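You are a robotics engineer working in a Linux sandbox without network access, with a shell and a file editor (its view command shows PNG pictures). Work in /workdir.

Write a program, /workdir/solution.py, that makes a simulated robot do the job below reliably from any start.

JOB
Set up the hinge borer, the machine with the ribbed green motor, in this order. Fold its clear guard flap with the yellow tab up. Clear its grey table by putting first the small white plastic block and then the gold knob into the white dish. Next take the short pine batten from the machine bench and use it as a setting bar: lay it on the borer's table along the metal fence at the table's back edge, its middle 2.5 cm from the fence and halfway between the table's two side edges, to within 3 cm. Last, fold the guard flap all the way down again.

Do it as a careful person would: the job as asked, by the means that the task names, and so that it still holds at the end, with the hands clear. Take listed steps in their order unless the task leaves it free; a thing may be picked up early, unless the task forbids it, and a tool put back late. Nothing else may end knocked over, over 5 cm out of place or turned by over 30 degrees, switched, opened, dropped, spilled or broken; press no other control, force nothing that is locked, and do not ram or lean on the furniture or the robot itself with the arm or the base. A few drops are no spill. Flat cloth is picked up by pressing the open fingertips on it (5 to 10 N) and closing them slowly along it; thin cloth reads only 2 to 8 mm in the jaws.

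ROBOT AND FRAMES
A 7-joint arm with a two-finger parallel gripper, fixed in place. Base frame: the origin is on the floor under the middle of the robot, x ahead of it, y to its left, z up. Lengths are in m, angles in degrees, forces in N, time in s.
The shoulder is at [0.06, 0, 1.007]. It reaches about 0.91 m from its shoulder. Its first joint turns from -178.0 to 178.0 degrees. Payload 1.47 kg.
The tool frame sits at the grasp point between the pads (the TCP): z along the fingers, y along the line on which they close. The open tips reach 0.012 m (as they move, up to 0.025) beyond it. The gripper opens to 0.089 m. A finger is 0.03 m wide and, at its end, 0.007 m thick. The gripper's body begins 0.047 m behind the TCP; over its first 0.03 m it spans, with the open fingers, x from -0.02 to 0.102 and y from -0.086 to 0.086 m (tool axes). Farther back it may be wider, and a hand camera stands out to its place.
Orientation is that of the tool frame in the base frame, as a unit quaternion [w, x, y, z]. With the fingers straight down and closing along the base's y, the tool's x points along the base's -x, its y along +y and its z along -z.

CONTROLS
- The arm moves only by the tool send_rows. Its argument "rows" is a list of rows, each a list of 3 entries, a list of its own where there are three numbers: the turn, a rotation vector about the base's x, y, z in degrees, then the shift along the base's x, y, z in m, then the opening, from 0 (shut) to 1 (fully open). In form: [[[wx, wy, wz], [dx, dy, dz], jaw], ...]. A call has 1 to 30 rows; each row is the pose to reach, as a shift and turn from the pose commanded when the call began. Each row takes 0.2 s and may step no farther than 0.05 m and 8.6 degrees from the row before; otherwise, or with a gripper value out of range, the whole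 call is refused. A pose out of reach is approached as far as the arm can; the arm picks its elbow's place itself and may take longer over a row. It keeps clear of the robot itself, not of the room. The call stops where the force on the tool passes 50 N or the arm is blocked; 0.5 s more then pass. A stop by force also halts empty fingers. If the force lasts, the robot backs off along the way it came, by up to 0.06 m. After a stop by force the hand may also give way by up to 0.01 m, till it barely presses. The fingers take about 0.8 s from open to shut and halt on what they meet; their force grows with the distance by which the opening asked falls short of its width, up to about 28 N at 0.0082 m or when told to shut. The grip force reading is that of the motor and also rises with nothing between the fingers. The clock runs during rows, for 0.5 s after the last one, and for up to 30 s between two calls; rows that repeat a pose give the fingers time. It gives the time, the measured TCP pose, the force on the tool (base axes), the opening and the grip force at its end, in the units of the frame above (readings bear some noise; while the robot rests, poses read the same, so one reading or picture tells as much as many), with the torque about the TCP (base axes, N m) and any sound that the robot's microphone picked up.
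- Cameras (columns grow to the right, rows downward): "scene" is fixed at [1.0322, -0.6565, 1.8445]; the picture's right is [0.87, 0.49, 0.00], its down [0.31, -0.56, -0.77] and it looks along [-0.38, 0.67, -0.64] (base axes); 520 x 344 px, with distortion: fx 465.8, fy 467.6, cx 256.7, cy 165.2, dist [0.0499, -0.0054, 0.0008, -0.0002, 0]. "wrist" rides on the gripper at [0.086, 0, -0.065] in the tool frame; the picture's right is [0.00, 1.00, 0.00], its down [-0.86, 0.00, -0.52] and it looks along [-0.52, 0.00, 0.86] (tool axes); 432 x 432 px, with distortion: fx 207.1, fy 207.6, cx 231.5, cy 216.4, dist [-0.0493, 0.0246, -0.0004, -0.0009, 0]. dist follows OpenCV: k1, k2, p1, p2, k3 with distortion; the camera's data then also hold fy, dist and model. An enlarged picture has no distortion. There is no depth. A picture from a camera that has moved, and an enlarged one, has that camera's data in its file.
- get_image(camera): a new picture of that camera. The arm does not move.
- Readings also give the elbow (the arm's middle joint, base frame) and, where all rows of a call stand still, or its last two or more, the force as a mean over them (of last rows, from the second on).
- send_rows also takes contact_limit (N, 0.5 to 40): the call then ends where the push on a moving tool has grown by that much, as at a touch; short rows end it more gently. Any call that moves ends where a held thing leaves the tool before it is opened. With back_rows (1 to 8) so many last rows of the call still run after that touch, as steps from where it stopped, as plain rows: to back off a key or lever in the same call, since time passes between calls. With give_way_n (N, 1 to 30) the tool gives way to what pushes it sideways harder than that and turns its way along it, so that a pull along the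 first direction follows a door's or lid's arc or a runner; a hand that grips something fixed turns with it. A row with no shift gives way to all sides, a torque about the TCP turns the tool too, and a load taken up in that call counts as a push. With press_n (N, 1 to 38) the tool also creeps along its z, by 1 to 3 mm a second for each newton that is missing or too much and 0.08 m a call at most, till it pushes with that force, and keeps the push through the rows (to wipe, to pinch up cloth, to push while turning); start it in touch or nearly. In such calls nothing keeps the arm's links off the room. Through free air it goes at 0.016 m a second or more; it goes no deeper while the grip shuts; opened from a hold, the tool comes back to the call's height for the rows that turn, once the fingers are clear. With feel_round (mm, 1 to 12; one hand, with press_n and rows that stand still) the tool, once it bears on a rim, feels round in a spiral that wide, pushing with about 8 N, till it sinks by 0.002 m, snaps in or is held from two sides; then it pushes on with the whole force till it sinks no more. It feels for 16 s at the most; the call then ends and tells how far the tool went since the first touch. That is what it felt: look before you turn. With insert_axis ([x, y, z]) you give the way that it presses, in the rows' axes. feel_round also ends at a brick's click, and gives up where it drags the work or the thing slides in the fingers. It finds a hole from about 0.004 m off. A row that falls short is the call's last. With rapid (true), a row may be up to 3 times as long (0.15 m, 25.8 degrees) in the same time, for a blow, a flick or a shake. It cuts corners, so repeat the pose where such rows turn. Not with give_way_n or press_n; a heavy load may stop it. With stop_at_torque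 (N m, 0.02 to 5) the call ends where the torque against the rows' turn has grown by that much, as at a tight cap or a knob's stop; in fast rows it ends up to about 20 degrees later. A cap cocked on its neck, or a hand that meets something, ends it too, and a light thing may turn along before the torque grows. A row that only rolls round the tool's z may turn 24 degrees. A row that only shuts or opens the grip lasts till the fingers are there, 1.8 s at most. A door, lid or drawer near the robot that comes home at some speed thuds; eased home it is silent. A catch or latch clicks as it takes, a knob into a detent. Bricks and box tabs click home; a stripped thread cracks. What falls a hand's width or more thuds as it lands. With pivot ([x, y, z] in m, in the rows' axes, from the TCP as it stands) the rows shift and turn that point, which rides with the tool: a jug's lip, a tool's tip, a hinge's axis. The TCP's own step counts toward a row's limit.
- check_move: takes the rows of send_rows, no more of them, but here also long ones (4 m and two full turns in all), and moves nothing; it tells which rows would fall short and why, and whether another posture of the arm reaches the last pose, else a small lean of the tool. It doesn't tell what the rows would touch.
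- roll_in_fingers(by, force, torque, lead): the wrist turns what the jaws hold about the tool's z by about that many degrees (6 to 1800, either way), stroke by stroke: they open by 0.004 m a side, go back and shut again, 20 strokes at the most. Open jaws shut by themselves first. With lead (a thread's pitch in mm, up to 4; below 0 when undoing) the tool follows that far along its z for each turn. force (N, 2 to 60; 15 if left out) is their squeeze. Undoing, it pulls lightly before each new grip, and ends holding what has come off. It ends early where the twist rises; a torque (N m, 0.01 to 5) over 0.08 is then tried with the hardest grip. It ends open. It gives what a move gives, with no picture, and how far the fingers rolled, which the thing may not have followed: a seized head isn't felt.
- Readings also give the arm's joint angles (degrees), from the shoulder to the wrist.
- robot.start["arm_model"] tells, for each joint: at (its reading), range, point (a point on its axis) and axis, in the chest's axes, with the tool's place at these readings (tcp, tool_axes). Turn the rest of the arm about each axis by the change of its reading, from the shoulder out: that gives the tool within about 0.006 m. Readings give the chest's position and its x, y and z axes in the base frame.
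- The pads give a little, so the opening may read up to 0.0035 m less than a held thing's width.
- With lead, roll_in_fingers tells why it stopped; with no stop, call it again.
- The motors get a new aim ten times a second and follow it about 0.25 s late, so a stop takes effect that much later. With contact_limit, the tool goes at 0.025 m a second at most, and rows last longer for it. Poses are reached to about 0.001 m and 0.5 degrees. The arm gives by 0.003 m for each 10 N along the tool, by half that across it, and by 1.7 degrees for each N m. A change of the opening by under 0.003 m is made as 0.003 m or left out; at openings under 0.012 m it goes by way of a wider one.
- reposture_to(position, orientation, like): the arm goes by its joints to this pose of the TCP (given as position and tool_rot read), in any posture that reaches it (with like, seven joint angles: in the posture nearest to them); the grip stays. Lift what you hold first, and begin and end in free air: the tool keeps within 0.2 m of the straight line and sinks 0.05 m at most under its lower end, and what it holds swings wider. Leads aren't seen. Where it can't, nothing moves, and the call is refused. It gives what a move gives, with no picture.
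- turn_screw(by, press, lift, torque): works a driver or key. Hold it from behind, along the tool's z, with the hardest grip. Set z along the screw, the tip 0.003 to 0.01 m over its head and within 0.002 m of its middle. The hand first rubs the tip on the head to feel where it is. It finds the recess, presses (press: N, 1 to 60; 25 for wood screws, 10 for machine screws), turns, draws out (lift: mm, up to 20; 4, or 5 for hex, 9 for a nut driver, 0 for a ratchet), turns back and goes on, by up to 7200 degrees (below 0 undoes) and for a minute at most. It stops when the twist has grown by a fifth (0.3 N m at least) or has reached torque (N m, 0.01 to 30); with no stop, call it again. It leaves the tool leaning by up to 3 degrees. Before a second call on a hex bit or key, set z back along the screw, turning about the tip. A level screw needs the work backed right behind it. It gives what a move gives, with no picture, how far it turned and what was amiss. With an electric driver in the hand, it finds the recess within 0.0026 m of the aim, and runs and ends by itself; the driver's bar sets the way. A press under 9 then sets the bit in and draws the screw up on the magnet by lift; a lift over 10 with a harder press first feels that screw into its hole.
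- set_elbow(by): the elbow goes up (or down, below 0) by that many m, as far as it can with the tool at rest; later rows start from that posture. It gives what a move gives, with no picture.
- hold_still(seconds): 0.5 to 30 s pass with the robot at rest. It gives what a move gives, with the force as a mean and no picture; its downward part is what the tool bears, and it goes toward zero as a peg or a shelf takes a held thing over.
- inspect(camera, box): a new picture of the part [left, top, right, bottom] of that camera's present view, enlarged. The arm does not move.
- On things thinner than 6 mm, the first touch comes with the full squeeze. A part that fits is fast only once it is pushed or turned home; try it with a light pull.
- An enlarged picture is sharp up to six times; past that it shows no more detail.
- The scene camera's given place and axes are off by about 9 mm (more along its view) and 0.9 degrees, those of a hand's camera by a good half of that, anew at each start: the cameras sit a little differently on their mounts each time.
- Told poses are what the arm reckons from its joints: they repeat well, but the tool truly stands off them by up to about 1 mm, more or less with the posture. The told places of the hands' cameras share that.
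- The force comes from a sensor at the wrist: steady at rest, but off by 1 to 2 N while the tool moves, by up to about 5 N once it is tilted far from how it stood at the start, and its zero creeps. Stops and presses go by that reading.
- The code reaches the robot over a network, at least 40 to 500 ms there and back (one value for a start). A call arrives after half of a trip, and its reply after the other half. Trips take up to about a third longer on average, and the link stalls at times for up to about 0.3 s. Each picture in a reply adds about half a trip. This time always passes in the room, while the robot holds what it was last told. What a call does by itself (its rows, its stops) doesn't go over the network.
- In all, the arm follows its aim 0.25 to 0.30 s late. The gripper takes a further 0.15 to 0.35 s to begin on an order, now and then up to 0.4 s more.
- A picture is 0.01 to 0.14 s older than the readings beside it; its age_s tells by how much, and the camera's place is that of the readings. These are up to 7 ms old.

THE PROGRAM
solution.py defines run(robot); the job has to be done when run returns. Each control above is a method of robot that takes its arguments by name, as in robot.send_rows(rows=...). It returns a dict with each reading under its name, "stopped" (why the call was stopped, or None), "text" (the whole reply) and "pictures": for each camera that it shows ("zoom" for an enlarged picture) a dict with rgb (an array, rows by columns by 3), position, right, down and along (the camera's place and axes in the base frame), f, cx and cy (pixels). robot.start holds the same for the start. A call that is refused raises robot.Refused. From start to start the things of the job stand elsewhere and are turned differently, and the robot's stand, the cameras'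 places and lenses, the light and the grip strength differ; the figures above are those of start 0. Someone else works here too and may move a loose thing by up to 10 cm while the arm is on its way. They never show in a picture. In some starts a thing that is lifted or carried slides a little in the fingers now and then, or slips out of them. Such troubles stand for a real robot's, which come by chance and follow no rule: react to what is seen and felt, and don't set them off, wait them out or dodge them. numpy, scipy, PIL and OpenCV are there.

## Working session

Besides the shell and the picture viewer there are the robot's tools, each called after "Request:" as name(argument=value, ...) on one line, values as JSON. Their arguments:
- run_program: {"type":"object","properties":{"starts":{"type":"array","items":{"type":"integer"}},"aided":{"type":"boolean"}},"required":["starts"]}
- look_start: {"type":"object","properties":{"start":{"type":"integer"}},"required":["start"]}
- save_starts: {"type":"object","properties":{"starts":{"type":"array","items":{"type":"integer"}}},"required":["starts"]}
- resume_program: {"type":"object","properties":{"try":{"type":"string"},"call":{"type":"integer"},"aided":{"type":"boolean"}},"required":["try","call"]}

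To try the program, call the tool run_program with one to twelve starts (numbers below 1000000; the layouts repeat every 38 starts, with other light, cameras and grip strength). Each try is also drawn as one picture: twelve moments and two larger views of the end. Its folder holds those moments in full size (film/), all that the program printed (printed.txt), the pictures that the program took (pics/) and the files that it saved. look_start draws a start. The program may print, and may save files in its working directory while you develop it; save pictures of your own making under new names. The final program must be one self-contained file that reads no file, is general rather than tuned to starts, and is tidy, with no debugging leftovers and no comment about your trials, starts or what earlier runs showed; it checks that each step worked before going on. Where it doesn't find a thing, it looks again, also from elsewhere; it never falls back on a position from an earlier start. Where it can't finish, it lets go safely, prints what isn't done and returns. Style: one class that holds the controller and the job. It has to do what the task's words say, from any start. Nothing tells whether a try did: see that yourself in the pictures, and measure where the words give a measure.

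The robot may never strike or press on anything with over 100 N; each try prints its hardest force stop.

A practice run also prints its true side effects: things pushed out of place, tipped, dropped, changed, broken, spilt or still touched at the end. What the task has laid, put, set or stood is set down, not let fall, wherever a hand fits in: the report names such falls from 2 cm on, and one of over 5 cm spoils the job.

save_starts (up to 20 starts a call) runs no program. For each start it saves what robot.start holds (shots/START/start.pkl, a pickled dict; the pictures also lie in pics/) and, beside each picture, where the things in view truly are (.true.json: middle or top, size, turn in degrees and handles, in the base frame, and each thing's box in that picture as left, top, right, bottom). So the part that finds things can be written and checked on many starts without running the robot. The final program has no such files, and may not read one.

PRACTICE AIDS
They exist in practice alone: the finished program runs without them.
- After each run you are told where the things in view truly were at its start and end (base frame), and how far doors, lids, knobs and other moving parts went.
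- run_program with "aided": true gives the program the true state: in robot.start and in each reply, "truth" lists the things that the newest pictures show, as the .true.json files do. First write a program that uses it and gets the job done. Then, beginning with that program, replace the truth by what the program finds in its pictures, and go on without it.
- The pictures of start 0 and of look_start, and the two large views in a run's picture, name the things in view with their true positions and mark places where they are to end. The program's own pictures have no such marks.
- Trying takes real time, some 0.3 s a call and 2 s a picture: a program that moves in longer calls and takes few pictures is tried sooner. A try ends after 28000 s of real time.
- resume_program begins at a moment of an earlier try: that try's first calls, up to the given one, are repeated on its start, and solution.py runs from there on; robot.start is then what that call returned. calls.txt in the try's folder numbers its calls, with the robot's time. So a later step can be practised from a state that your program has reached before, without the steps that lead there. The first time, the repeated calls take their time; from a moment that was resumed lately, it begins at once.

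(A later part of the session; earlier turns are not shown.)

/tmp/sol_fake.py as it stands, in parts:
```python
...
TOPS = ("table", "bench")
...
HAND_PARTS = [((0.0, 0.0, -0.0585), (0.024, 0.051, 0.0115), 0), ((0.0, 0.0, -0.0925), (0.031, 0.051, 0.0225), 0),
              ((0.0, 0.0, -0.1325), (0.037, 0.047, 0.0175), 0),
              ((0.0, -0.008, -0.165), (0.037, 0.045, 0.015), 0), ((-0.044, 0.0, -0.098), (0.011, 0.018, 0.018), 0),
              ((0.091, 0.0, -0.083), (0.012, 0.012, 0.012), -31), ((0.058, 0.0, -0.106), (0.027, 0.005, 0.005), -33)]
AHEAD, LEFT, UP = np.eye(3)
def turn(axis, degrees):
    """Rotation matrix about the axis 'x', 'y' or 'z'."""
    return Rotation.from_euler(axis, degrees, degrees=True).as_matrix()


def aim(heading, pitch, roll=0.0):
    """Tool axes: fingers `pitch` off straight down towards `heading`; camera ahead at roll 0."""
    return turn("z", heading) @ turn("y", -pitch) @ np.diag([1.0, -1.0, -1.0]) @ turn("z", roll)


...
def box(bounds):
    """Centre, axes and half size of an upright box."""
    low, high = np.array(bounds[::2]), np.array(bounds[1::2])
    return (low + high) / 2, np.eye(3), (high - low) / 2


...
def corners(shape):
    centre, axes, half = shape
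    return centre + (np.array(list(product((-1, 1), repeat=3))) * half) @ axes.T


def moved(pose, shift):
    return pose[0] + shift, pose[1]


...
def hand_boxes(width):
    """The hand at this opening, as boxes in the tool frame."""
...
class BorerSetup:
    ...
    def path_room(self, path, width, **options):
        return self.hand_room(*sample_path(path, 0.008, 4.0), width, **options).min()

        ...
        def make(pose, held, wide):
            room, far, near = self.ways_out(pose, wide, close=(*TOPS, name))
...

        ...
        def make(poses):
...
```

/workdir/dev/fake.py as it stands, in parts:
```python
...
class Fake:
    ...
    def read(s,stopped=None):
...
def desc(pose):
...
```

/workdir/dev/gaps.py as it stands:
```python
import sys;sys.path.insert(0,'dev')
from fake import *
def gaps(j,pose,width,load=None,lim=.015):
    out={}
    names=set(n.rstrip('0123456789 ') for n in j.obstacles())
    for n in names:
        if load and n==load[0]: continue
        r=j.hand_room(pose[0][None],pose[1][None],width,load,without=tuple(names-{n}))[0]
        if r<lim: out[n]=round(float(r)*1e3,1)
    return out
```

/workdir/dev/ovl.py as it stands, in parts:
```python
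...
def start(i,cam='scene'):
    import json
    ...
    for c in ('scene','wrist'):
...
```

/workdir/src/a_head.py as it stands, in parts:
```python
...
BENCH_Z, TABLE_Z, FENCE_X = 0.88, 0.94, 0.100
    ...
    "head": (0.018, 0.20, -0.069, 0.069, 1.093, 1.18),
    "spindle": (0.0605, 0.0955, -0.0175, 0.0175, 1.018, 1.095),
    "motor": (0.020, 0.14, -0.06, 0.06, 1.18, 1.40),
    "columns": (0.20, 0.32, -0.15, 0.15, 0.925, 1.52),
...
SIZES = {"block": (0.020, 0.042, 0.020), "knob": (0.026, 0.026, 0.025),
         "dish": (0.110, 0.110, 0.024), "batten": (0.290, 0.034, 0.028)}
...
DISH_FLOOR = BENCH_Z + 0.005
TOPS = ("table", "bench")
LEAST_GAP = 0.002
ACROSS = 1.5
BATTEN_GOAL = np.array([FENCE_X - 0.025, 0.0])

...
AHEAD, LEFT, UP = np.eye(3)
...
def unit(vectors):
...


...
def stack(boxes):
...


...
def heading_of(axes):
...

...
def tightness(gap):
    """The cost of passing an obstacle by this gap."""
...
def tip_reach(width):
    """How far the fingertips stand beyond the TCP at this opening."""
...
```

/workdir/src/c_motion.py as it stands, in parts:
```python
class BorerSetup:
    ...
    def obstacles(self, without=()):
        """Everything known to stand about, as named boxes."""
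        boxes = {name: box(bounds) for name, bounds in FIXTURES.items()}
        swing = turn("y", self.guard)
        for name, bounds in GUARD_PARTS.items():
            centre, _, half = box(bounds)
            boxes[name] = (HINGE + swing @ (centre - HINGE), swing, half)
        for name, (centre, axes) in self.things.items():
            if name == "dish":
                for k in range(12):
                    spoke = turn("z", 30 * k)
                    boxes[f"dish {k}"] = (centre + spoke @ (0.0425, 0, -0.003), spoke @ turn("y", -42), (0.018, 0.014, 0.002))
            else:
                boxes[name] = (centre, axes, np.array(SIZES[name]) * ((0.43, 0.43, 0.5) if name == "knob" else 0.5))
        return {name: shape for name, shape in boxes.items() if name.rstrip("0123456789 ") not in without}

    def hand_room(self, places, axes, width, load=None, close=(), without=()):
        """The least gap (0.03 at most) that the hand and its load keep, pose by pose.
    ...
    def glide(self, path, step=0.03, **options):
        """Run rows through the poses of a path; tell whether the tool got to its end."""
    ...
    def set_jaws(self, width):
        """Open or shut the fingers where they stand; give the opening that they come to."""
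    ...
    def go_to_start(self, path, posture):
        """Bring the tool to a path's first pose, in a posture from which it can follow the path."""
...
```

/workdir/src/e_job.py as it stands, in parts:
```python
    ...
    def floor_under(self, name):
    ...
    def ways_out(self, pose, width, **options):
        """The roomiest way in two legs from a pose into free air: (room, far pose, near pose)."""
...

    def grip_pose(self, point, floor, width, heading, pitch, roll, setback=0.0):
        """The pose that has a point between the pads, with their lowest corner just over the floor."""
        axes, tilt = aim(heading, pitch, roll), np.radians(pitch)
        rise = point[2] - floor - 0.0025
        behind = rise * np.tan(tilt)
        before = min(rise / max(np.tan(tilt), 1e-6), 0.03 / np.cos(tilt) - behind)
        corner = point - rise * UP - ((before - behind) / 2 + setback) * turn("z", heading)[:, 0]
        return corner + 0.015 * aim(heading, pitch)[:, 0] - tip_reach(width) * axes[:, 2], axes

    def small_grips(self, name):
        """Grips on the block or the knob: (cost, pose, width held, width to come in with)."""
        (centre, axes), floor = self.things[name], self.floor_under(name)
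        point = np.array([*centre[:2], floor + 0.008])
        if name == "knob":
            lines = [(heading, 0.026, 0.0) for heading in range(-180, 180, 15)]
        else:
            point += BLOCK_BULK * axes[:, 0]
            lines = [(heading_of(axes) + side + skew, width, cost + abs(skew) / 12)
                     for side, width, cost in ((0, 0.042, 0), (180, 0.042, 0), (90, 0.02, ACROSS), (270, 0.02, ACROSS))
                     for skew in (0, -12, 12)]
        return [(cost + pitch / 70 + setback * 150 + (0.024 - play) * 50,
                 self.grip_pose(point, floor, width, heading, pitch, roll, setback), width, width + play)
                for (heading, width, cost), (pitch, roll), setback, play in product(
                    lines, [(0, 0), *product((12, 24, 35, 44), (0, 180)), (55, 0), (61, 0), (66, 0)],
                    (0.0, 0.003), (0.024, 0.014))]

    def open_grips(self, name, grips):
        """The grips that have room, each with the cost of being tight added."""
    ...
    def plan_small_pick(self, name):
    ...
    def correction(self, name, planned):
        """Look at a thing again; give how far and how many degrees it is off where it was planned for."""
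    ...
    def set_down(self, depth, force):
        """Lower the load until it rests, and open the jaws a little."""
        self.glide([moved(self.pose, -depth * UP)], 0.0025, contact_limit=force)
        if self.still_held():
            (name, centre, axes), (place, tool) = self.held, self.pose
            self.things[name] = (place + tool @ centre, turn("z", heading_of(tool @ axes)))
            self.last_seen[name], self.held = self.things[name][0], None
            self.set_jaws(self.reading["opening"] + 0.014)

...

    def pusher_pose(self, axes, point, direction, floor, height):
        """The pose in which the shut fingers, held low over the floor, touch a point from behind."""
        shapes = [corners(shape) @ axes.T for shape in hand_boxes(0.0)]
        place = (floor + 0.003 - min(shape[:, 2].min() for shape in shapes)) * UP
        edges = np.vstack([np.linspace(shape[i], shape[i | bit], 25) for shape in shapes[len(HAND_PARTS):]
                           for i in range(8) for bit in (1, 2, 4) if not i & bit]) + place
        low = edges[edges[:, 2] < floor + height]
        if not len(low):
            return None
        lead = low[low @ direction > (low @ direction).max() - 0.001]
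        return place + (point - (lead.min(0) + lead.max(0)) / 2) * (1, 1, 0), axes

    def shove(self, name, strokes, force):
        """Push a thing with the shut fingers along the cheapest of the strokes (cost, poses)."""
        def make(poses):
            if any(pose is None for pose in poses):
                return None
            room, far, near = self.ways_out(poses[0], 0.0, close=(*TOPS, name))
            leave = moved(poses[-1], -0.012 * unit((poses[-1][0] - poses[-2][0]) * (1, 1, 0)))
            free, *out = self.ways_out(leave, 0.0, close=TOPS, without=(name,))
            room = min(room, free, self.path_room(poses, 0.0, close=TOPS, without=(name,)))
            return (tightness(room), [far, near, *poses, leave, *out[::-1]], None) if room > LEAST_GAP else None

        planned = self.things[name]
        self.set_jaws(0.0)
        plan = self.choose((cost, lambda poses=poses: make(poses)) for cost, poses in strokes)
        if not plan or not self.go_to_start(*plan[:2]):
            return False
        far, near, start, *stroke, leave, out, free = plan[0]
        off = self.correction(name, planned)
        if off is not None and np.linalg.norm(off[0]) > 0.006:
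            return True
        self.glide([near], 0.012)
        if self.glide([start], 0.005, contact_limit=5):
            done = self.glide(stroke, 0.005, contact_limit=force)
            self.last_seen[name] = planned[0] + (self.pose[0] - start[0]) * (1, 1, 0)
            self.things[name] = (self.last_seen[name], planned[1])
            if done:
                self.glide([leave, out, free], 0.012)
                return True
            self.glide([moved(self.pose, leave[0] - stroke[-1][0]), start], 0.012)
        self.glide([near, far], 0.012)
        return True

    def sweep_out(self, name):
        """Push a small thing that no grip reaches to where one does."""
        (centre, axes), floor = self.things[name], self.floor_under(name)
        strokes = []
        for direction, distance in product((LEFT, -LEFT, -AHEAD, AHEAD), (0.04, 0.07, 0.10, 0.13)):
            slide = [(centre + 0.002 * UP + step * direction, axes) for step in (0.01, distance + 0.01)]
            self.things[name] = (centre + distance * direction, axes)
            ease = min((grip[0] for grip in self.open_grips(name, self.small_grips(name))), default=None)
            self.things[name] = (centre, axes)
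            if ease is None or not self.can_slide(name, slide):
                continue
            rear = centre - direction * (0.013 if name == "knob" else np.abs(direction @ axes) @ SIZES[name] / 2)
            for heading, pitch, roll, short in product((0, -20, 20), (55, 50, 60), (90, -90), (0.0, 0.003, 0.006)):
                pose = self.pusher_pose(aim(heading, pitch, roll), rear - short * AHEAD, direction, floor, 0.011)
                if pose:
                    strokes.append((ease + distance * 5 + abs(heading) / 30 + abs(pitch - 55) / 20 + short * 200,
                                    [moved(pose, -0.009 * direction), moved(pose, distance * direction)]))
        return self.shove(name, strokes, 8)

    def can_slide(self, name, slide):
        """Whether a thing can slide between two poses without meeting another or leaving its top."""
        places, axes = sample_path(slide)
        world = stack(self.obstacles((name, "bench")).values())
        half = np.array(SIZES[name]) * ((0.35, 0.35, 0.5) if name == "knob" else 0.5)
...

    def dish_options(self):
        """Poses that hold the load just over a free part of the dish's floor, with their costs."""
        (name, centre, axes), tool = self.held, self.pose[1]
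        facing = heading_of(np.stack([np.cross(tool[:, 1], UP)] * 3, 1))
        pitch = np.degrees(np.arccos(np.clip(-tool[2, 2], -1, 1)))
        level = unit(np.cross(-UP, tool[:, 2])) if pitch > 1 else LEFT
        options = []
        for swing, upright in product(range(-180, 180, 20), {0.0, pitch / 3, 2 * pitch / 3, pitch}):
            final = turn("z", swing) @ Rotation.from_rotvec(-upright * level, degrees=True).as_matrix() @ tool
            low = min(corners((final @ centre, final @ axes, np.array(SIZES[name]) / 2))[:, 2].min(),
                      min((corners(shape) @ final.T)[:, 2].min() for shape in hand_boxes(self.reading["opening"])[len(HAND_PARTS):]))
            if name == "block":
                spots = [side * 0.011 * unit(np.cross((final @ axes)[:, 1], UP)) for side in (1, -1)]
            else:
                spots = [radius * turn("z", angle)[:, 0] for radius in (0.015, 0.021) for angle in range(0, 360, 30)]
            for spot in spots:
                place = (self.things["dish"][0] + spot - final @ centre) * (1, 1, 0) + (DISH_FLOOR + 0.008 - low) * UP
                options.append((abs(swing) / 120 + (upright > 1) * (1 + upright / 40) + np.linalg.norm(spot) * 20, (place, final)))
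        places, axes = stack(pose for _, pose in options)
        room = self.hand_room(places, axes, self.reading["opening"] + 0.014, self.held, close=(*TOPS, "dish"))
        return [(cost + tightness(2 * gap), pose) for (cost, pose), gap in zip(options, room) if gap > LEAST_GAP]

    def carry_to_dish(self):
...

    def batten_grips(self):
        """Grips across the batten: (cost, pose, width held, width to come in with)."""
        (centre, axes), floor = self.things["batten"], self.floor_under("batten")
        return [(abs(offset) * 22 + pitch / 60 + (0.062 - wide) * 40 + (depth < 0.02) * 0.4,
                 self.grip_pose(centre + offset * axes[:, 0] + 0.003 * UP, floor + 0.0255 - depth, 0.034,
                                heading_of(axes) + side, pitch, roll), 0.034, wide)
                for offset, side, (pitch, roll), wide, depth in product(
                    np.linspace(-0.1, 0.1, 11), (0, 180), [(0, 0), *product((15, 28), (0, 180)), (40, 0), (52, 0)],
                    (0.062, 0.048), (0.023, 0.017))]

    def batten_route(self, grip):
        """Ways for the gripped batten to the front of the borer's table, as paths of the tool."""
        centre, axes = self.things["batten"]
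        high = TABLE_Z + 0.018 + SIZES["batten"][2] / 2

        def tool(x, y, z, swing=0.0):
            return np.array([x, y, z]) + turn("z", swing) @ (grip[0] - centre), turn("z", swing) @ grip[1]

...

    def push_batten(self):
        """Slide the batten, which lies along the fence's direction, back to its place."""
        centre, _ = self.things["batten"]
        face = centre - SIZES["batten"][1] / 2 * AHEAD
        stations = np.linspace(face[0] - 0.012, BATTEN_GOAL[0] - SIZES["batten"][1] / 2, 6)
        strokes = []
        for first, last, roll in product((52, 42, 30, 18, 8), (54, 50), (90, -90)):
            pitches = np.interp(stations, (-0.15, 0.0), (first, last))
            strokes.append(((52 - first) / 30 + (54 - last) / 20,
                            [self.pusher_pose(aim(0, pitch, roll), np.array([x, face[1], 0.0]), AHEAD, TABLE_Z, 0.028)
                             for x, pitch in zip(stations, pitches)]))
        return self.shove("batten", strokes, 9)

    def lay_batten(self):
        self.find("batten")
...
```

View /workdir/dev/t.png

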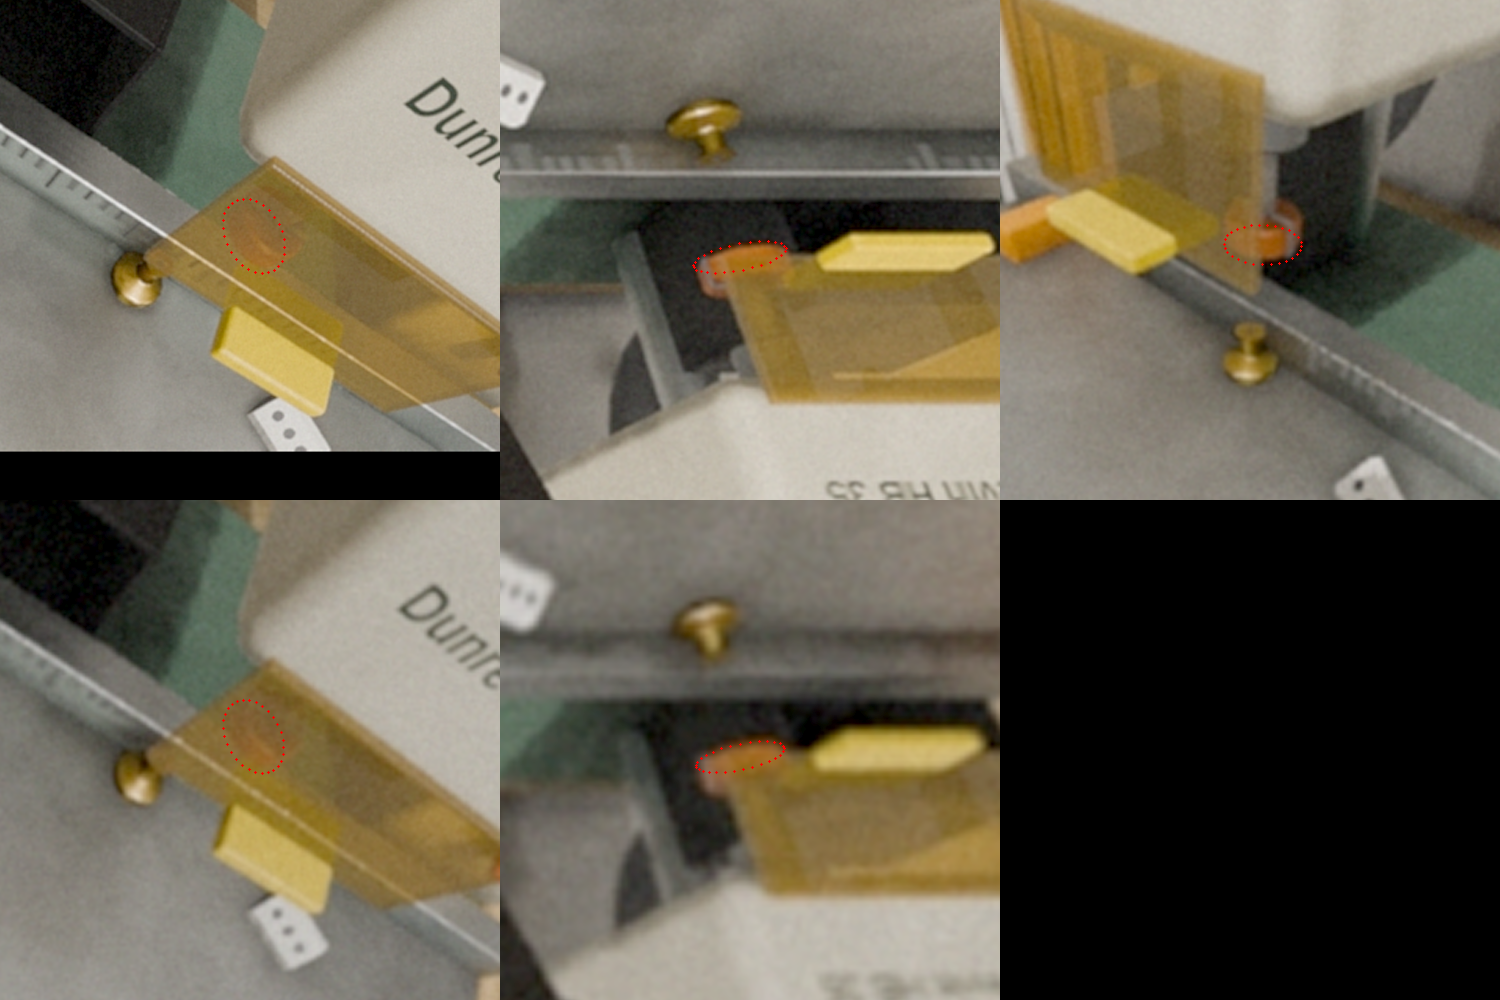

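```bash
cd /workdir && export OMP_NUM_THREADS=1 OPENBLAS_NUM_THREADS=1 && cat > dev/t.py <<'EOF'
import sys;sys.path.insert(0,'dev')
from gaps import *
f,j=make(10);j.guard=100;j.things={}
ob=j.obstacles
def obstacles(without=()):
    b=ob(without)
    if 'spindle' in b:
        del b['spindle']
        for k in range(4): b[f'spindle {k}']=(np.array([.078,0,1.027]),turn('z',45*k),np.array([.0172,.007,.008]))
        b['spindle 5']=box((.072,.084,-.006,.006,1.03,1.09));b['spindle 6']=box((.06,.096,-.018,.018,1.065,1.095))
    return b
j.obstacles=obstacles
def footprint(axes,w,hgt):
    shapes=[corners(s)@axes.T for s in hand_boxes(w)]
    lift=.003-min(s[:,2].min() for s in shapes)
    pts=[]
    for s in shapes[len(HAND_PARTS):]:
        s=s+lift*UP
        for i in range(8):
            for bit in (1,2,4):
                if not i&bit:
                    a,b=s[i],s[i|bit]
                    if (a[2]-hgt)*(b[2]-hgt)<0: pts.append(a+(b-a)*(hgt-a[2])/(b[2]-a[2]))
    return lift,np.array(pts)
c=np.array([.084,.010,.94]);res=[]
for h,p,r in product((-10,0,10,20,30),(50,54,58,62,66),(-120,-105,-90,-75,-60,-45,45,60,75,90,105,120)):
    axes=aim(h,p,r);lift,pts=footprint(axes,0,.009)
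    if len(pts)<3: continue
    for da in (0,10,20,30):
        d=turn('z',90+da)[:,0];t=turn('z',da)[:,0]
        lead=pts[pts@d>(pts@d).max()-.0025];span=np.ptp(lead@t)
        if span<.006 or (pts@t).max()>(lead@t).max()+.015: continue
        for over in (.004,):
            tip=(pts@d).max()*d+((lead@t).max()-over)*t
            pose=(c-.013*d-tip+lift*UP,axes)
            path=[moved(pose,-.007*d),moved(pose,.055*d)]
            res.append((j.path_room(path,0,close=TOPS),h,p,r,da,span,path))
res.sort(key=lambda x:-x[0])
for r in res[:25]: print(np.array(r[:6])*[1e3,1,1,1,1,1e3],gaps(j,r[6][0],0,lim=.01),gaps(j,moved(r[6][0],(r[6][1][0]-r[6][0][0])*.4),0,lim=.01),gaps(j,r[6][1],0,lim=.01))
EOF
timeout 300 python3 dev/t.py
```

```text
[  -6.802  -10.      58.    -120.       0.      13.858] {'tab': -2.9, 'fence': 5.6, 'spindle': -6.8, 'table': 3.0} {'tab': -2.9, 'fence': 5.6, 'spindle': 3.2, 'table': 3.0} {'fence': 5.6, 'table': 3.0}
[  -8.152  -10.      62.    -120.      10.      81.216] {'tab': 3.7, 'fence': 1.6, 'spindle': -8.2, 'table': 3.0} {'tab': 5.0, 'fence': 5.9, 'spindle': 6.3, 'table': 3.0} {'table': 3.0}
[ -8.192  30.     66.    -45.      0.     78.035] {'fence': 4.5, 'table': 3.0} {'fence': 4.5, 'spindle': 0.2, 'table': 3.0} {'tab': 5.2, 'fence': 4.5, 'spindle': -8.2, 'table': 3.0}
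[ -8.824 -10.     62.     45.     10.     15.926] {'tab': -8.8, 'fence': 2.2, 'guard': 7.3, 'spindle': -1.4, 'table': 3.0} {'tab': 5.1, 'fence': 6.3, 'guard': 9.4, 'head': 9.1, 'table': 3.0} {'table': 3.0}
[-9.209 10.    62.    45.    30.    15.926] {'tab': -3.0, 'fence': -9.2, 'guard': 4.2, 'spindle': -4.7, 'table': 3.0} {'tab': -6.0, 'fence': 2.2, 'head': 9.4, 'table': 3.0} {'tab': 3.4, 'head': 9.1, 'table': 3.0}
[ -9.268  30.     62.    -45.      0.      9.24 ] {'fence': 2.4, 'table': 3.0} {'fence': 2.4, 'spindle': 5.8, 'table': 3.0} {'tab': -0.8, 'fence': 2.4, 'spindle': -9.3, 'table': 3.0}
[  -9.348    0.      58.    -120.      10.      13.858] {'tab': 0.2, 'fence': -1.2, 'guard': 9.6, 'spindle': -9.3, 'table': 3.0} {'tab': -3.9, 'fence': 2.5, 'spindle': 2.0, 'table': 3.0} {'tab': -0.3, 'fence': 8.7, 'table': 3.0}
[-9.432  0.    62.    45.    20.    15.926] {'tab': -9.4, 'fence': -2.7, 'guard': 6.7, 'spindle': -3.2, 'table': 3.0} {'tab': -5.4, 'fence': 4.7, 'head': 9.1, 'table': 3.0} {'head': 9.1, 'table': 3.0}
[-10.287   0.     54.    -90.      0.      8.125] {'tab': -0.2, 'fence': 6.6, 'spindle': -1.0, 'table': 3.0} {'tab': -0.2, 'fence': 6.6, 'spindle': -10.3, 'table': 3.0} {'tab': -0.2, 'fence': 6.6, 'spindle': 3.9, 'table': 3.0}
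[ -10.341  -10.      58.    -120.      10.      13.943] {'tab': -4.8, 'fence': 2.2, 'spindle': -10.3, 'table': 3.0} {'tab': -2.5, 'fence': 6.4, 'spindle': 3.7, 'table': 3.0} {'table': 3.0}
[-10.558 -10.     62.     45.     20.     83.83 ] {'tab': -10.6, 'fence': -1.3, 'guard': 5.6, 'spindle': -3.4, 'table': 3.0} {'tab': 4.6, 'fence': 6.8, 'guard': 9.6, 'head': 9.1, 'table': 3.0} {'table': 3.0}
[ -10.579  -10.      54.    -105.       0.      11.308] {'tab': -6.8, 'fence': 7.6, 'guard': 7.9, 'spindle': -10.4, 'table': 3.0} {'tab': -7.3, 'fence': 7.6, 'guard': 7.9, 'spindle': -7.7, 'table': 3.0} {'tab': 7.1, 'fence': 7.6, 'guard': 7.9, 'table': 3.0}
[-10.615 -10.     58.    -45.     20.      8.607] {'tab': -7.8, 'fence': -10.6, 'guard': 2.8, 'spindle': -0.7, 'head': 5.8, 'table': 3.0} {'tab': -3.0, 'fence': -3.3, 'guard': 4.4, 'spindle': 1.8, 'table': 3.0} {'fence': 8.4, 'table': 3.0}
[ -10.619    0.      62.    -120.      20.      81.216] {'tab': 4.6, 'fence': -2.9, 'spindle': -10.6, 'table': 3.0} {'tab': 5.1, 'fence': 4.6, 'spindle': 5.0, 'table': 3.0} {'tab': 6.7, 'table': 3.0}
[ -10.773   10.      58.    -120.      20.      13.858] {'fence': -7.6, 'guard': 6.5, 'spindle': -10.8, 'table': 3.0} {'tab': -0.1, 'fence': -0.1, 'guard': 8.8, 'spindle': 0.4, 'table': 3.0} {'tab': -0.1, 'table': 3.0}
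[-10.794 -10.     62.     60.     10.     81.216] {'tab': -10.8, 'fence': 1.6, 'guard': 5.3, 'spindle': -8.2, 'table': 3.0} {'tab': -6.8, 'fence': 5.9, 'guard': 7.4, 'spindle': 6.3, 'table': 3.0} {'table': 3.0}
[-11.094   0.     62.     45.     30.     83.83 ] {'tab': -11.1, 'fence': -5.9, 'guard': 5.1, 'spindle': -4.7, 'table': 3.0} {'tab': -5.3, 'fence': 5.1, 'head': 9.1, 'table': 3.0} {'table': 3.0}
[ -11.332    0.      58.    -120.      20.      13.943] {'tab': -1.8, 'fence': -4.1, 'guard': 7.8, 'spindle': -11.3, 'table': 3.0} {'tab': -3.5, 'fence': 3.1, 'spindle': 2.4, 'table': 3.0} {'tab': 1.3, 'table': 3.0}
[-11.427 -10.     58.    -45.     10.      8.531] {'tab': -10.4, 'fence': -8.1, 'guard': 3.3, 'spindle': 2.8, 'head': 5.8, 'table': 3.0} {'tab': -3.3, 'fence': -4.1, 'guard': 4.1, 'spindle': 1.0, 'table': 3.0} {'fence': 1.8, 'spindle': 8.8, 'table': 3.0}
[ -11.452   10.      58.    -120.      30.      13.943] {'tab': 8.1, 'fence': -9.9, 'guard': 5.9, 'spindle': -11.5, 'table': 3.0} {'tab': 0.3, 'fence': 0.5, 'guard': 9.1, 'spindle': 0.6, 'table': 3.0} {'tab': -2.1, 'table': 3.0}
[-11.454   0.     58.    -45.     20.      8.531] {'tab': -7.0, 'fence': -9.9, 'guard': 2.9, 'spindle': 2.1, 'head': 5.8, 'table': 3.0} {'tab': -10.9, 'fence': -2.7, 'guard': 4.9, 'spindle': -1.1, 'head': 7.9, 'table': 3.0} {'tab': 5.1, 'fence': 8.1, 'spindle': 6.2, 'table': 3.0}
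[-11.461   0.     62.     60.     20.     81.216] {'tab': -11.4, 'fence': -2.9, 'guard': 3.5, 'spindle': -10.6, 'table': 3.0} {'tab': -8.7, 'fence': 4.6, 'guard': 7.4, 'spindle': 5.0, 'table': 3.0} {'tab': 6.4, 'table': 3.0}
[-11.541  10.     54.    -90.     10.      8.125] {'tab': -2.6, 'fence': -2.0, 'spindle': -2.7, 'table': 3.0} {'tab': -2.6, 'fence': 2.3, 'spindle': -11.5, 'table': 3.0} {'tab': -2.4, 'fence': 8.8, 'spindle': 1.2, 'table': 3.0}
[-11.643  10.     54.    -90.      0.      8.001] {'tab': -0.5, 'fence': 1.5, 'spindle': 0.6, 'table': 3.0} {'tab': -3.0, 'fence': 1.5, 'spindle': -11.6, 'table': 3.0} {'tab': -5.6, 'fence': 1.5, 'spindle': -4.0, 'table': 3.0}
[-11.643  20.     54.    -90.     10.      8.001] {'tab': 8.3, 'fence': -6.8, 'spindle': 0.3, 'table': 3.0} {'tab': -3.0, 'fence': -2.5, 'spindle': -11.6, 'table': 3.0} {'tab': -5.6, 'fence': 4.0, 'spindle': -6.1, 'table': 3.0}
```

```bash
cd /workdir && export OMP_NUM_THREADS=1 OPENBLAS_NUM_THREADS=1 && python3 - <<'EOF'
import re
p='src/a_head.py';s=open(p).read()
s=s.replace('''    "spindle": (0.0605, 0.0955, -0.0175, 0.0175, 1.018, 1.095),
''','''    "cutter": (0.0605, 0.0955, -0.0175, 0.0175, 1.018, 1.035),
    "shank": (0.072, 0.084, -0.006, 0.006, 1.035, 1.065),
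    "chuck": (0.0605, 0.0955, -0.0175, 0.0175, 1.065, 1.095),
''')
open(p,'w').write(s)
p='src/c_motion.py';s=open(p).read()
s=s.replace("(0.0425, 0, -0.003), spoke @ turn(\"y\", -42), (0.018, 0.014, 0.002))","(0.044, 0, 0.001), spoke @ turn(\"y\", -40), (0.016, 0.014, 0.002))")
open(p,'w').write(s)
p='src/e_job.py';s=open(p).read()
def sub(name,new):
    global s
    m=re.search(r'    def '+name+r'\(.*?(?=\n    def |\n    # -----|\Z)',s,re.S);assert m,name
    s=s[:m.start()]+new.strip('\n')+'\n'+s[m.end():]
sub('grip_pose','''
    def grip_pose(self, point, floor, width, heading, pitch, roll, setback=0.0):
        """The pose that has a point between the pads, with their lowest corner just over the floor.

        With a setback of 0 the point lies in the pads' middle, with 1 at their far edge.
        """
        axes, tilt = aim(heading, pitch, roll), np.radians(pitch)
        rise = point[2] - floor - 0.0025
        behind = rise * np.tan(tilt)
        before = min(rise / max(np.tan(tilt), 1e-6), 0.03 / np.cos(tilt) - behind)
        corner = point - rise * UP - (before - behind + setback * (before + behind)) / 2 * turn("z", heading)[:, 0]
        return corner + 0.015 * aim(heading, pitch)[:, 0] - tip_reach(width) * axes[:, 2], axes
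''')
s=s.replace("setback * 150","setback * 1.5").replace("(0.0, 0.003), (0.024, 0.014))]","(0.0, 0.3, 0.55), (0.024, 0.014))]")
sub('pusher_pose','''
    def pusher_pose(self, axes, point, floor, side=0.0):
        """The pose in which the shut hand hangs just over the floor, with its tips' low edge at a point.

        A `side` of 1 or -1 puts that end of the edge there instead of its middle. The camera stands sideways.
        """
        lowest = min((corners(shape) @ axes.T)[:, 2].min() for shape in hand_boxes(0.0))
        edge = axes @ (0.015 * side, -0.007 * np.sign(axes[2, 1]), tip_reach(0.0))
        return (point - edge) * (1, 1, 0) + (floor + 0.003 - lowest) * UP, axes
''')
sub('shove','''
    def shove(self, name, strokes, force):
        """Push a thing with the shut fingers along the cheapest of the strokes (cost, poses, its new place)."""
        def make(poses, goal):
            leave = moved(poses[-1], -0.012 * unit((poses[-1][0] - poses[-2][0]) * (1, 1, 0)))
            room = self.path_room(poses, 0.0, close=TOPS, without=(name,))
            if room < LEAST_GAP:
                return None
            way_in = self.ways_out(poses[0], 0.0, close=(*TOPS, name))
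            way_out = self.ways_out(leave, 0.0, close=TOPS, without=(name,))
            room = min(room, way_in[0], way_out[0])
            return (tightness(room), [*way_in[1:], *poses, leave, *way_out[:0:-1]], goal) if room > LEAST_GAP else None

        planned = self.things[name]
        self.set_jaws(0.0)
        plan = self.choose((cost, lambda stroke=stroke: make(*stroke)) for cost, *stroke in strokes)
        if not plan or not self.go_to_start(*plan[:2]):
            return False
        far, near, start, *stroke, leave, out, free = plan[0]
        off = self.correction(name, planned)
        if off is not None and np.linalg.norm(off[0]) > 0.006:
            return True
        self.glide([near], 0.012)
        if self.glide([start], 0.005, contact_limit=5):
            done = self.glide(stroke, 0.005, contact_limit=force)
            self.last_seen[name], self.things[name] = plan[2], (plan[2], planned[1])
            if done:
                self.glide([leave, out, free], 0.012)
                return True
            self.glide([moved(self.pose, leave[0] - stroke[-1][0]), start], 0.012)
        self.glide([near, far], 0.012)
        return True
''')
sub('sweep_out','''
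    def sweep_out(self, name):
        """Push a small thing that no grip reaches to where one does."""
        (centre, axes), floor = self.things[name], self.floor_under(name)
        strokes = []
        for side, slant, distance in product((1, -1), (0, 12), (0.05, 0.08, 0.11)):
            direction = turn("z", side * (90 + slant))[:, 0]
            goal = centre + distance * direction
            if not self.can_slide(name, [(place + 0.002 * UP, axes) for place in (centre + 0.01 * direction, goal + 0.01 * direction)]):
                continue
            self.things[name] = (goal, axes)
            ease = min((grip[0] for grip in self.open_grips(name, self.small_grips(name)[::2])), default=None)
            self.things[name] = (centre, axes)
            if ease is None:
                continue
            rear = centre - direction * (0.013 if name == "knob" else np.abs(direction @ axes) @ SIZES[name] / 2)
            for pitch, roll, beyond in product((55, 58, 61), (90, -90), (0.003, 0.0)):
                tool = aim(side * slant, pitch, roll)
                pose = self.pusher_pose(tool, rear + beyond * AHEAD, floor, np.sign(tool[:, 0] @ direction))
                strokes.append((ease + distance * 5 + (pitch - 55) / 8 + (beyond == 0) * 0.4,
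                                [moved(pose, -0.009 * direction), moved(pose, distance * direction)], goal))
        return self.shove(name, strokes, 8)
''')
sub('dish_options','''
    def dish_options(self):
        """Poses that hold the load just over a free part of the dish's floor, with their costs."""
        (name, centre, axes), tool = self.held, self.pose[1]
        pitch = np.degrees(np.arccos(np.clip(-tool[2, 2], -1, 1)))
        level = unit(np.cross(-UP, tool[:, 2])) if pitch > 1 else LEFT
        shapes = [(centre, axes, np.array(SIZES[name]) / 2), *hand_boxes(self.reading["opening"])[len(HAND_PARTS):]]
        points = np.vstack([corners(shape) for shape in shapes])
        options = []
        for swing, upright in product(range(-180, 180, 20), {0.0, pitch / 3, 2 * pitch / 3, pitch}):
            final = turn("z", swing) @ Rotation.from_rotvec(-upright * level, degrees=True).as_matrix() @ tool
            rest = (self.things["dish"][0] - final @ centre) * (1, 1, 0) + (DISH_FLOOR - (points @ final[2]).min()) * UP
            if name == "block":
                spots = [side * 0.011 * unit(np.cross((final @ axes)[:, 1], UP)) for side in (1, -1)]
            else:
                spots = [0.017 * turn("z", angle)[:, 0] for angle in range(0, 360, 20)]
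            options += [(abs(swing) / 120 + (upright > 1) * (1 + upright / 40) + height * 150, (rest + spot + height * UP, final))
                        for spot, height in product(spots, (0.006, 0.011, 0.016))]
        places, axes = stack(pose for _, pose in options)
        room = self.hand_room(places, axes, self.reading["opening"] + RELEASE, self.held, close=(*TOPS, "dish"))
        return [(cost + tightness(2 * gap), pose) for (cost, pose), gap in zip(options, room) if gap > LEAST_GAP]
''')
s=s.replace('self.set_jaws(self.reading["opening"] + 0.014)','self.set_jaws(self.reading["opening"] + RELEASE)')
sub('batten_grips','''
    def batten_grips(self):
        """Grips across the batten: (cost, pose, width held, width to come in with).

        A hand that leans to the side rolls the batten a little as it shuts.
        """
        (centre, axes), floor = self.things["batten"], self.floor_under("batten")
        grips = []
        for side, (pitch, roll), wide, depth, lean in product(
                (0, 180), [(0, 0), *product((15, 28), (0, 180)), (40, 0), (52, 0)], (0.062, 0.048), (0.023, 0.017), (0, -10, 10, -20, 20)):
            place, tool = self.grip_pose(centre + 0.003 * UP, floor + 0.0255 - depth, 0.034, heading_of(axes) + side, pitch, roll)
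            tilt = Rotation.from_rotvec(lean * axes[:, 0], degrees=True).as_matrix()
            grips += [(abs(offset) * 22 + pitch / 60 + (0.062 - wide) * 40 + (depth < 0.02) * 0.4 + abs(lean) / 12,
                       (centre + tilt @ (place - centre) + offset * axes[:, 0], tilt @ tool), 0.034, wide)
                      for offset in np.linspace(-0.1, 0.1, 11)]
        return grips
''')
sub('push_batten','''
    def push_batten(self):
        """Slide the batten, which lies along the fence's direction, back to its place."""
        centre, _ = self.things["batten"]
        stations = np.linspace(centre[0] - 0.018, BATTEN_GOAL[0], 6)
        strokes = []
        for first, last, roll in product((52, 42, 30, 18, 8), (54, 50), (90, -90)):
            pitches = np.interp(stations, (-0.13, 0.02), (first, last))
            faces = stations - SIZES["batten"][1] / 2 - 0.014 * np.cos(np.radians(pitches))
            strokes.append(((52 - first) / 30 + (54 - last) / 20,
                            [self.pusher_pose(aim(0, pitch, roll), np.array([x, centre[1], 0.0]), TABLE_Z)
                             for x, pitch in zip(faces, pitches)], np.array([BATTEN_GOAL[0], *centre[1:]])))
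        return self.shove("batten", strokes, 9)
''')
open(p,'w').write(s)
p='src/a_head.py';s=open(p).read()
s=s.replace("LEAST_GAP = 0.002\n","LEAST_GAP = 0.002\nRELEASE = 0.012\n")
open(p,'w').write(s)
EOF
cat > dev/t.py <<'EOF'
import sys;sys.path.insert(0,'dev')
from gaps import *
for i in (10,14,19,22,23,30,8):
    f,j=make(i);j.guard=100;j.things.pop('block')
    t=time.time();pl=j.plan_small_pick('knob');print(i,j.things['knob'][0],'pick',pl and (desc(pl[0][2]),gaps(j,pl[0][2],pl[2][1])),round(time.time()-t,1))
    ch=j.choose
    def choose(o):
        r=ch(o)
        if r: print('   ',desc(r[0][2]),r[2],[gaps(j,p,0,lim=.012) for p in r[0][2:4]],j.path_room(r[0],0,close=TOPS,without=('knob',)))
        return r
    j.choose=choose
    t=time.time();print('  sweep',j.sweep_out('knob'),round(time.time()-t,1))
EOF
timeout 500 python3 dev/t.py
```

```text
10 [0.082 0.014 0.952] pick None 0.4
  sweep False 2.6
14 [0.084 0.012 0.952] pick None 0.4
  sweep False 2.8
19 [0.078 0.011 0.952] pick None 0.4
    h-12/p61/r90 [ 0.055 -0.096  0.952] [{'table': 2.5, 'fence': 4.8, 'knob': 6.4}, {'table': 2.5, 'tab': 7.3}] 0.003985121029560029
  sweep True 3.6
22 [0.063 0.033 0.952] pick ('h-75/p66/r-0', {'table': 2.4, 'fence': 2.2, 'head': 2.2, 'knob': 6.0}) 0.6
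    h0/p58/r-90 [0.063 0.143 0.952] [{'table': 2.5, 'knob': 6.6, 'tab': 10.2}, {'table': 2.5}] 0.010150731168337535
  sweep True 4.5
23 [0.081 0.025 0.952] pick None 0.4
    h0/p61/r90 [0.081 0.135 0.952] [{'table': 2.5, 'fence': 11.9, 'knob': 6.2, 'cutter': 2.6, 'tab': 2.3}, {'table': 2.5, 'fence': 11.9}] 0.0023136115147553843
  sweep True 3.5
30 [0.068 0.023 0.952] pick None 0.3
    h0/p58/r-90 [0.068 0.133 0.952] [{'table': 2.5, 'knob': 6.3, 'cutter': 9.5, 'tab': 8.6}, {'table': 2.5}] 0.008577136514598745
  sweep True 3.3
8 [0.086 0.137 0.952] pick ('h0/p12/r0', {'table': 4.4, 'fence': 4.7, 'knob': 13.6}) 0.6
    h0/p55/r90 [0.086 0.087 0.952] [{'table': 2.5, 'fence': 5.7, 'knob': 10.7, 'stop': 10.8}, {'table': 2.5, 'fence': 5.7, 'knob': -4.4}] 0.005702902586326549
  sweep True 2.3
```

```bash
cd /workdir && export OMP_NUM_THREADS=1 OPENBLAS_NUM_THREADS=1 && cat > dev/t.py <<'EOF'
import sys;sys.path.insert(0,'dev')
from gaps import *
f,j=make(14);j.guard=100;j.things.pop('block')
c=j.things.pop('knob')[0]
for p in (58,61,64,67,70):
  for r in (90,-90):
    for h in (0,):
      tool=aim(h,p,r);pose=j.pusher_pose(tool,c-.013*LEFT+.002*AHEAD,.94,np.sign(tool[:,0]@LEFT))
      tip=pose[0]+tool@(0,-.007*np.sign(tool[2,1]),tip_reach(0))
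      print(p,r,h,'tip',tip,[gaps(j,moved(pose,d*LEFT),0,lim=.012) for d in (-.009,.01,.04)])
EOF
timeout 500 python3 dev/t.py
```

```text
58 90 0 tip [ 0.086 -0.016  0.95 ] [{'guard': 8.9, 'cutter': -1.5, 'tab': -6.9, 'shank': 10.0, 'table': 3.0, 'fence': 6.6}, {'guard': 8.9, 'cutter': -5.5, 'tab': -6.9, 'shank': 6.0, 'table': 3.0, 'fence': 6.6}, {'guard': 8.9, 'cutter': -2.5, 'tab': -6.9, 'shank': 9.0, 'table': 3.0, 'fence': 6.6}]
58 -90 0 tip [ 0.086 -0.016  0.95 ] [{'cutter': -1.5, 'tab': 9.1, 'shank': 10.0, 'table': 3.0, 'fence': 6.6}, {'cutter': -5.5, 'tab': 9.1, 'shank': 6.0, 'table': 3.0, 'fence': 6.6}, {'cutter': -2.5, 'tab': 9.1, 'shank': 9.0, 'table': 3.0, 'fence': 6.6}]
61 90 0 tip [ 0.086 -0.016  0.954] [{'cutter': -1.5, 'tab': -0.4, 'shank': 10.2, 'table': 3.0, 'fence': 7.2}, {'cutter': -2.1, 'tab': -0.4, 'shank': 10.2, 'table': 3.0, 'fence': 7.2}, {'cutter': -2.1, 'tab': -0.4, 'shank': 10.2, 'table': 3.0, 'fence': 7.2}]
61 -90 0 tip [ 0.086 -0.016  0.954] [{'cutter': -1.5, 'tab': 9.1, 'shank': 10.2, 'table': 3.0, 'fence': 7.2}, {'cutter': -2.1, 'tab': 9.1, 'shank': 10.2, 'table': 3.0, 'fence': 7.2}, {'cutter': -2.1, 'tab': 9.1, 'shank': 10.2, 'table': 3.0, 'fence': 7.2}]
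64 90 0 tip [ 0.086 -0.016  0.958] [{'cutter': 0.9, 'tab': 5.7, 'table': 3.0, 'fence': 9.4}, {'cutter': 0.9, 'tab': 5.7, 'table': 3.0, 'fence': 9.4}, {'cutter': 0.9, 'tab': 5.7, 'table': 3.0, 'fence': 9.4}]
64 -90 0 tip [ 0.086 -0.016  0.958] [{'cutter': 0.9, 'table': 3.0, 'fence': 9.4}, {'cutter': 0.9, 'table': 3.0, 'fence': 9.4}, {'cutter': 0.9, 'table': 3.0, 'fence': 9.4}]
67 90 0 tip [ 0.086 -0.016  0.962] [{'cutter': 3.6, 'tab': 11.6, 'table': 3.0, 'fence': 11.5}, {'cutter': 3.6, 'tab': 11.6, 'table': 3.0, 'fence': 11.5}, {'cutter': 3.6, 'tab': 11.6, 'table': 3.0, 'fence': 11.5}]
67 -90 0 tip [ 0.086 -0.016  0.962] [{'cutter': 3.6, 'table': 3.0, 'fence': 11.5}, {'cutter': 3.6, 'table': 3.0, 'fence': 11.5}, {'cutter': 3.6, 'table': 3.0, 'fence': 11.5}]
70 90 0 tip [ 0.086 -0.016  0.965] [{'cutter': 5.9, 'table': 3.0}, {'cutter': 5.9, 'table': 3.0}, {'cutter': 5.9, 'table': 3.0}]
70 -90 0 tip [ 0.086 -0.016  0.965] [{'cutter': 5.9, 'table': 3.0}, {'cutter': 5.9, 'table': 3.0}, {'cutter': 5.9, 'table': 3.0}]
```

```bash
cd /workdir && export OMP_NUM_THREADS=1 OPENBLAS_NUM_THREADS=1 && cat > dev/t.py <<'EOF'
import sys;sys.path.insert(0,'dev')
from gaps import *
f,j=make(14);j.guard=100;j.things.pop('block')
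c=j.things.pop('knob')[0]
res=[]
for p in (56,59,62,65,68):
  for r in (-55,-50,-45,-40,-35,-30,30,35,40,45,50,55):
    for h in (0,):
      tool=aim(h,p,r)
      lowest=min((corners(s)@tool.T)[:,2].min() for s in hand_boxes(0.))
      tips=np.array([(x,y,tip_reach(0)) for x in (-.015,.015) for y in (-.007,.007)])@tool.T+(0,0,.002-lowest)
      tips=tips[np.argsort(tips[:,2])];A,B=tips[:2];side=np.sign(B[1]-A[1])
      pose=((c+(.003,-side*.013,0)-B)*(1,1,0)+(0,0,.942-lowest),tool)
      path=[moved(pose,d*side*LEFT) for d in (-.009,.1)]
      res.append((j.path_room(path,0,close=TOPS),p,r,side,A[2],B[2],gaps(j,moved(pose,-pose[0]*LEFT),0,lim=.012)))
for r in sorted(res,key=lambda x:-x[0])[:25]: print(np.array(r[:6])*[1e3,1,1,1,1e3,1e3],r[6])
EOF
timeout 500 python3 dev/t.py
```

```text
[  7.631  68.    -45.     -1.      9.808  18.987] {'tab': 11.8, 'table': 2.0, 'fence': 9.8, 'head': 8.5, 'cutter': 7.6}
[ 7.346 68.    45.     1.     9.808 18.987] {'tab': 7.3, 'table': 2.0, 'fence': 9.8, 'head': 8.5, 'cutter': 7.6}
[  6.62   68.    -50.     -1.     11.676  21.619] {'tab': 10.1, 'table': 2.0, 'fence': 10.8, 'cutter': 6.6}
[  6.076  65.    -40.     -1.      3.489  11.645] {'tab': 10.4, 'table': 2.0, 'fence': 6.1, 'head': 6.1, 'cutter': 11.9}
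[  6.064  68.    -55.     -1.     13.265  23.898] {'tab': 9.5, 'table': 2.0, 'fence': 11.6, 'cutter': 6.1}
[ 5.538 68.    50.     1.    11.676 21.619] {'tab': 5.5, 'table': 2.0, 'fence': 10.8, 'cutter': 6.6}
[  5.527  65.    -45.     -1.      5.573  14.545] {'tab': 8.0, 'table': 2.0, 'fence': 7.4, 'head': 9.4, 'cutter': 7.4}
[  5.053  68.    -40.     -1.      7.676  16.019] {'table': 2.0, 'fence': 8.7, 'head': 5.1, 'cutter': 10.8}
[ 5.053 68.    40.     1.     7.676 16.019] {'tab': 10.0, 'table': 2.0, 'fence': 8.7, 'head': 5.1, 'cutter': 10.8}
[ 4.582 68.    55.     1.    13.265 23.898] {'tab': 4.6, 'table': 2.0, 'fence': 11.6, 'cutter': 6.1}
[ 4.524 65.    40.     1.     3.489 11.645] {'tab': 4.5, 'table': 2.0, 'fence': 6.1, 'head': 6.1, 'cutter': 11.9}
[  4.511  65.    -50.     -1.      7.398  17.118] {'tab': 6.5, 'table': 2.0, 'fence': 8.5, 'cutter': 4.5}
[  3.958  65.    -55.     -1.      8.952  19.345] {'tab': 5.7, 'table': 2.0, 'fence': 9.4, 'cutter': 4.0}
[  3.863  62.    -40.     -1.      2.      9.946] {'tab': 5.8, 'table': 2.0, 'fence': 4.4, 'head': 4.8, 'cutter': 10.9}
[  2.862  65.    -35.     -1.      2.      9.278] {'table': 2.0, 'fence': 5.1, 'head': 2.9}
[ 2.862 65.    35.     1.     2.     9.278] {'tab': 7.1, 'table': 2.0, 'fence': 5.1, 'head': 2.9}
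[  2.849  62.    -45.     -1.      2.     10.741] {'tab': 5.4, 'table': 2.0, 'fence': 4.8, 'head': 10.1, 'cutter': 7.8}
[  2.623  68.    -35.     -1.      5.295  12.741] {'table': 2.0, 'fence': 7.5, 'head': 2.6}
[ 2.623 68.    35.     1.     5.295 12.741] {'table': 2.0, 'fence': 7.5, 'head': 2.6}
[ 2.002 65.    45.     1.     5.573 14.545] {'tab': 2.0, 'table': 2.0, 'fence': 7.4, 'head': 9.4, 'cutter': 7.4}
[  1.983  62.    -50.     -1.      3.106  12.576] {'tab': 4.5, 'table': 2.0, 'fence': 5.6, 'cutter': 4.0}
[  1.431  62.    -55.     -1.      4.62   14.745] {'tab': 3.5, 'table': 2.0, 'fence': 6.7, 'cutter': 1.4}
[  1.207  68.    -30.     -1.      2.685   9.175] {'table': 2.0, 'fence': 6.1, 'head': 1.2}
[ 1.207 68.    30.     1.     2.685  9.175] {'table': 2.0, 'fence': 6.1, 'head': 1.2}
[ 0.303 65.    50.     1.     7.398 17.118] {'tab': 0.3, 'table': 2.0, 'fence': 8.5, 'cutter': 4.5}
```

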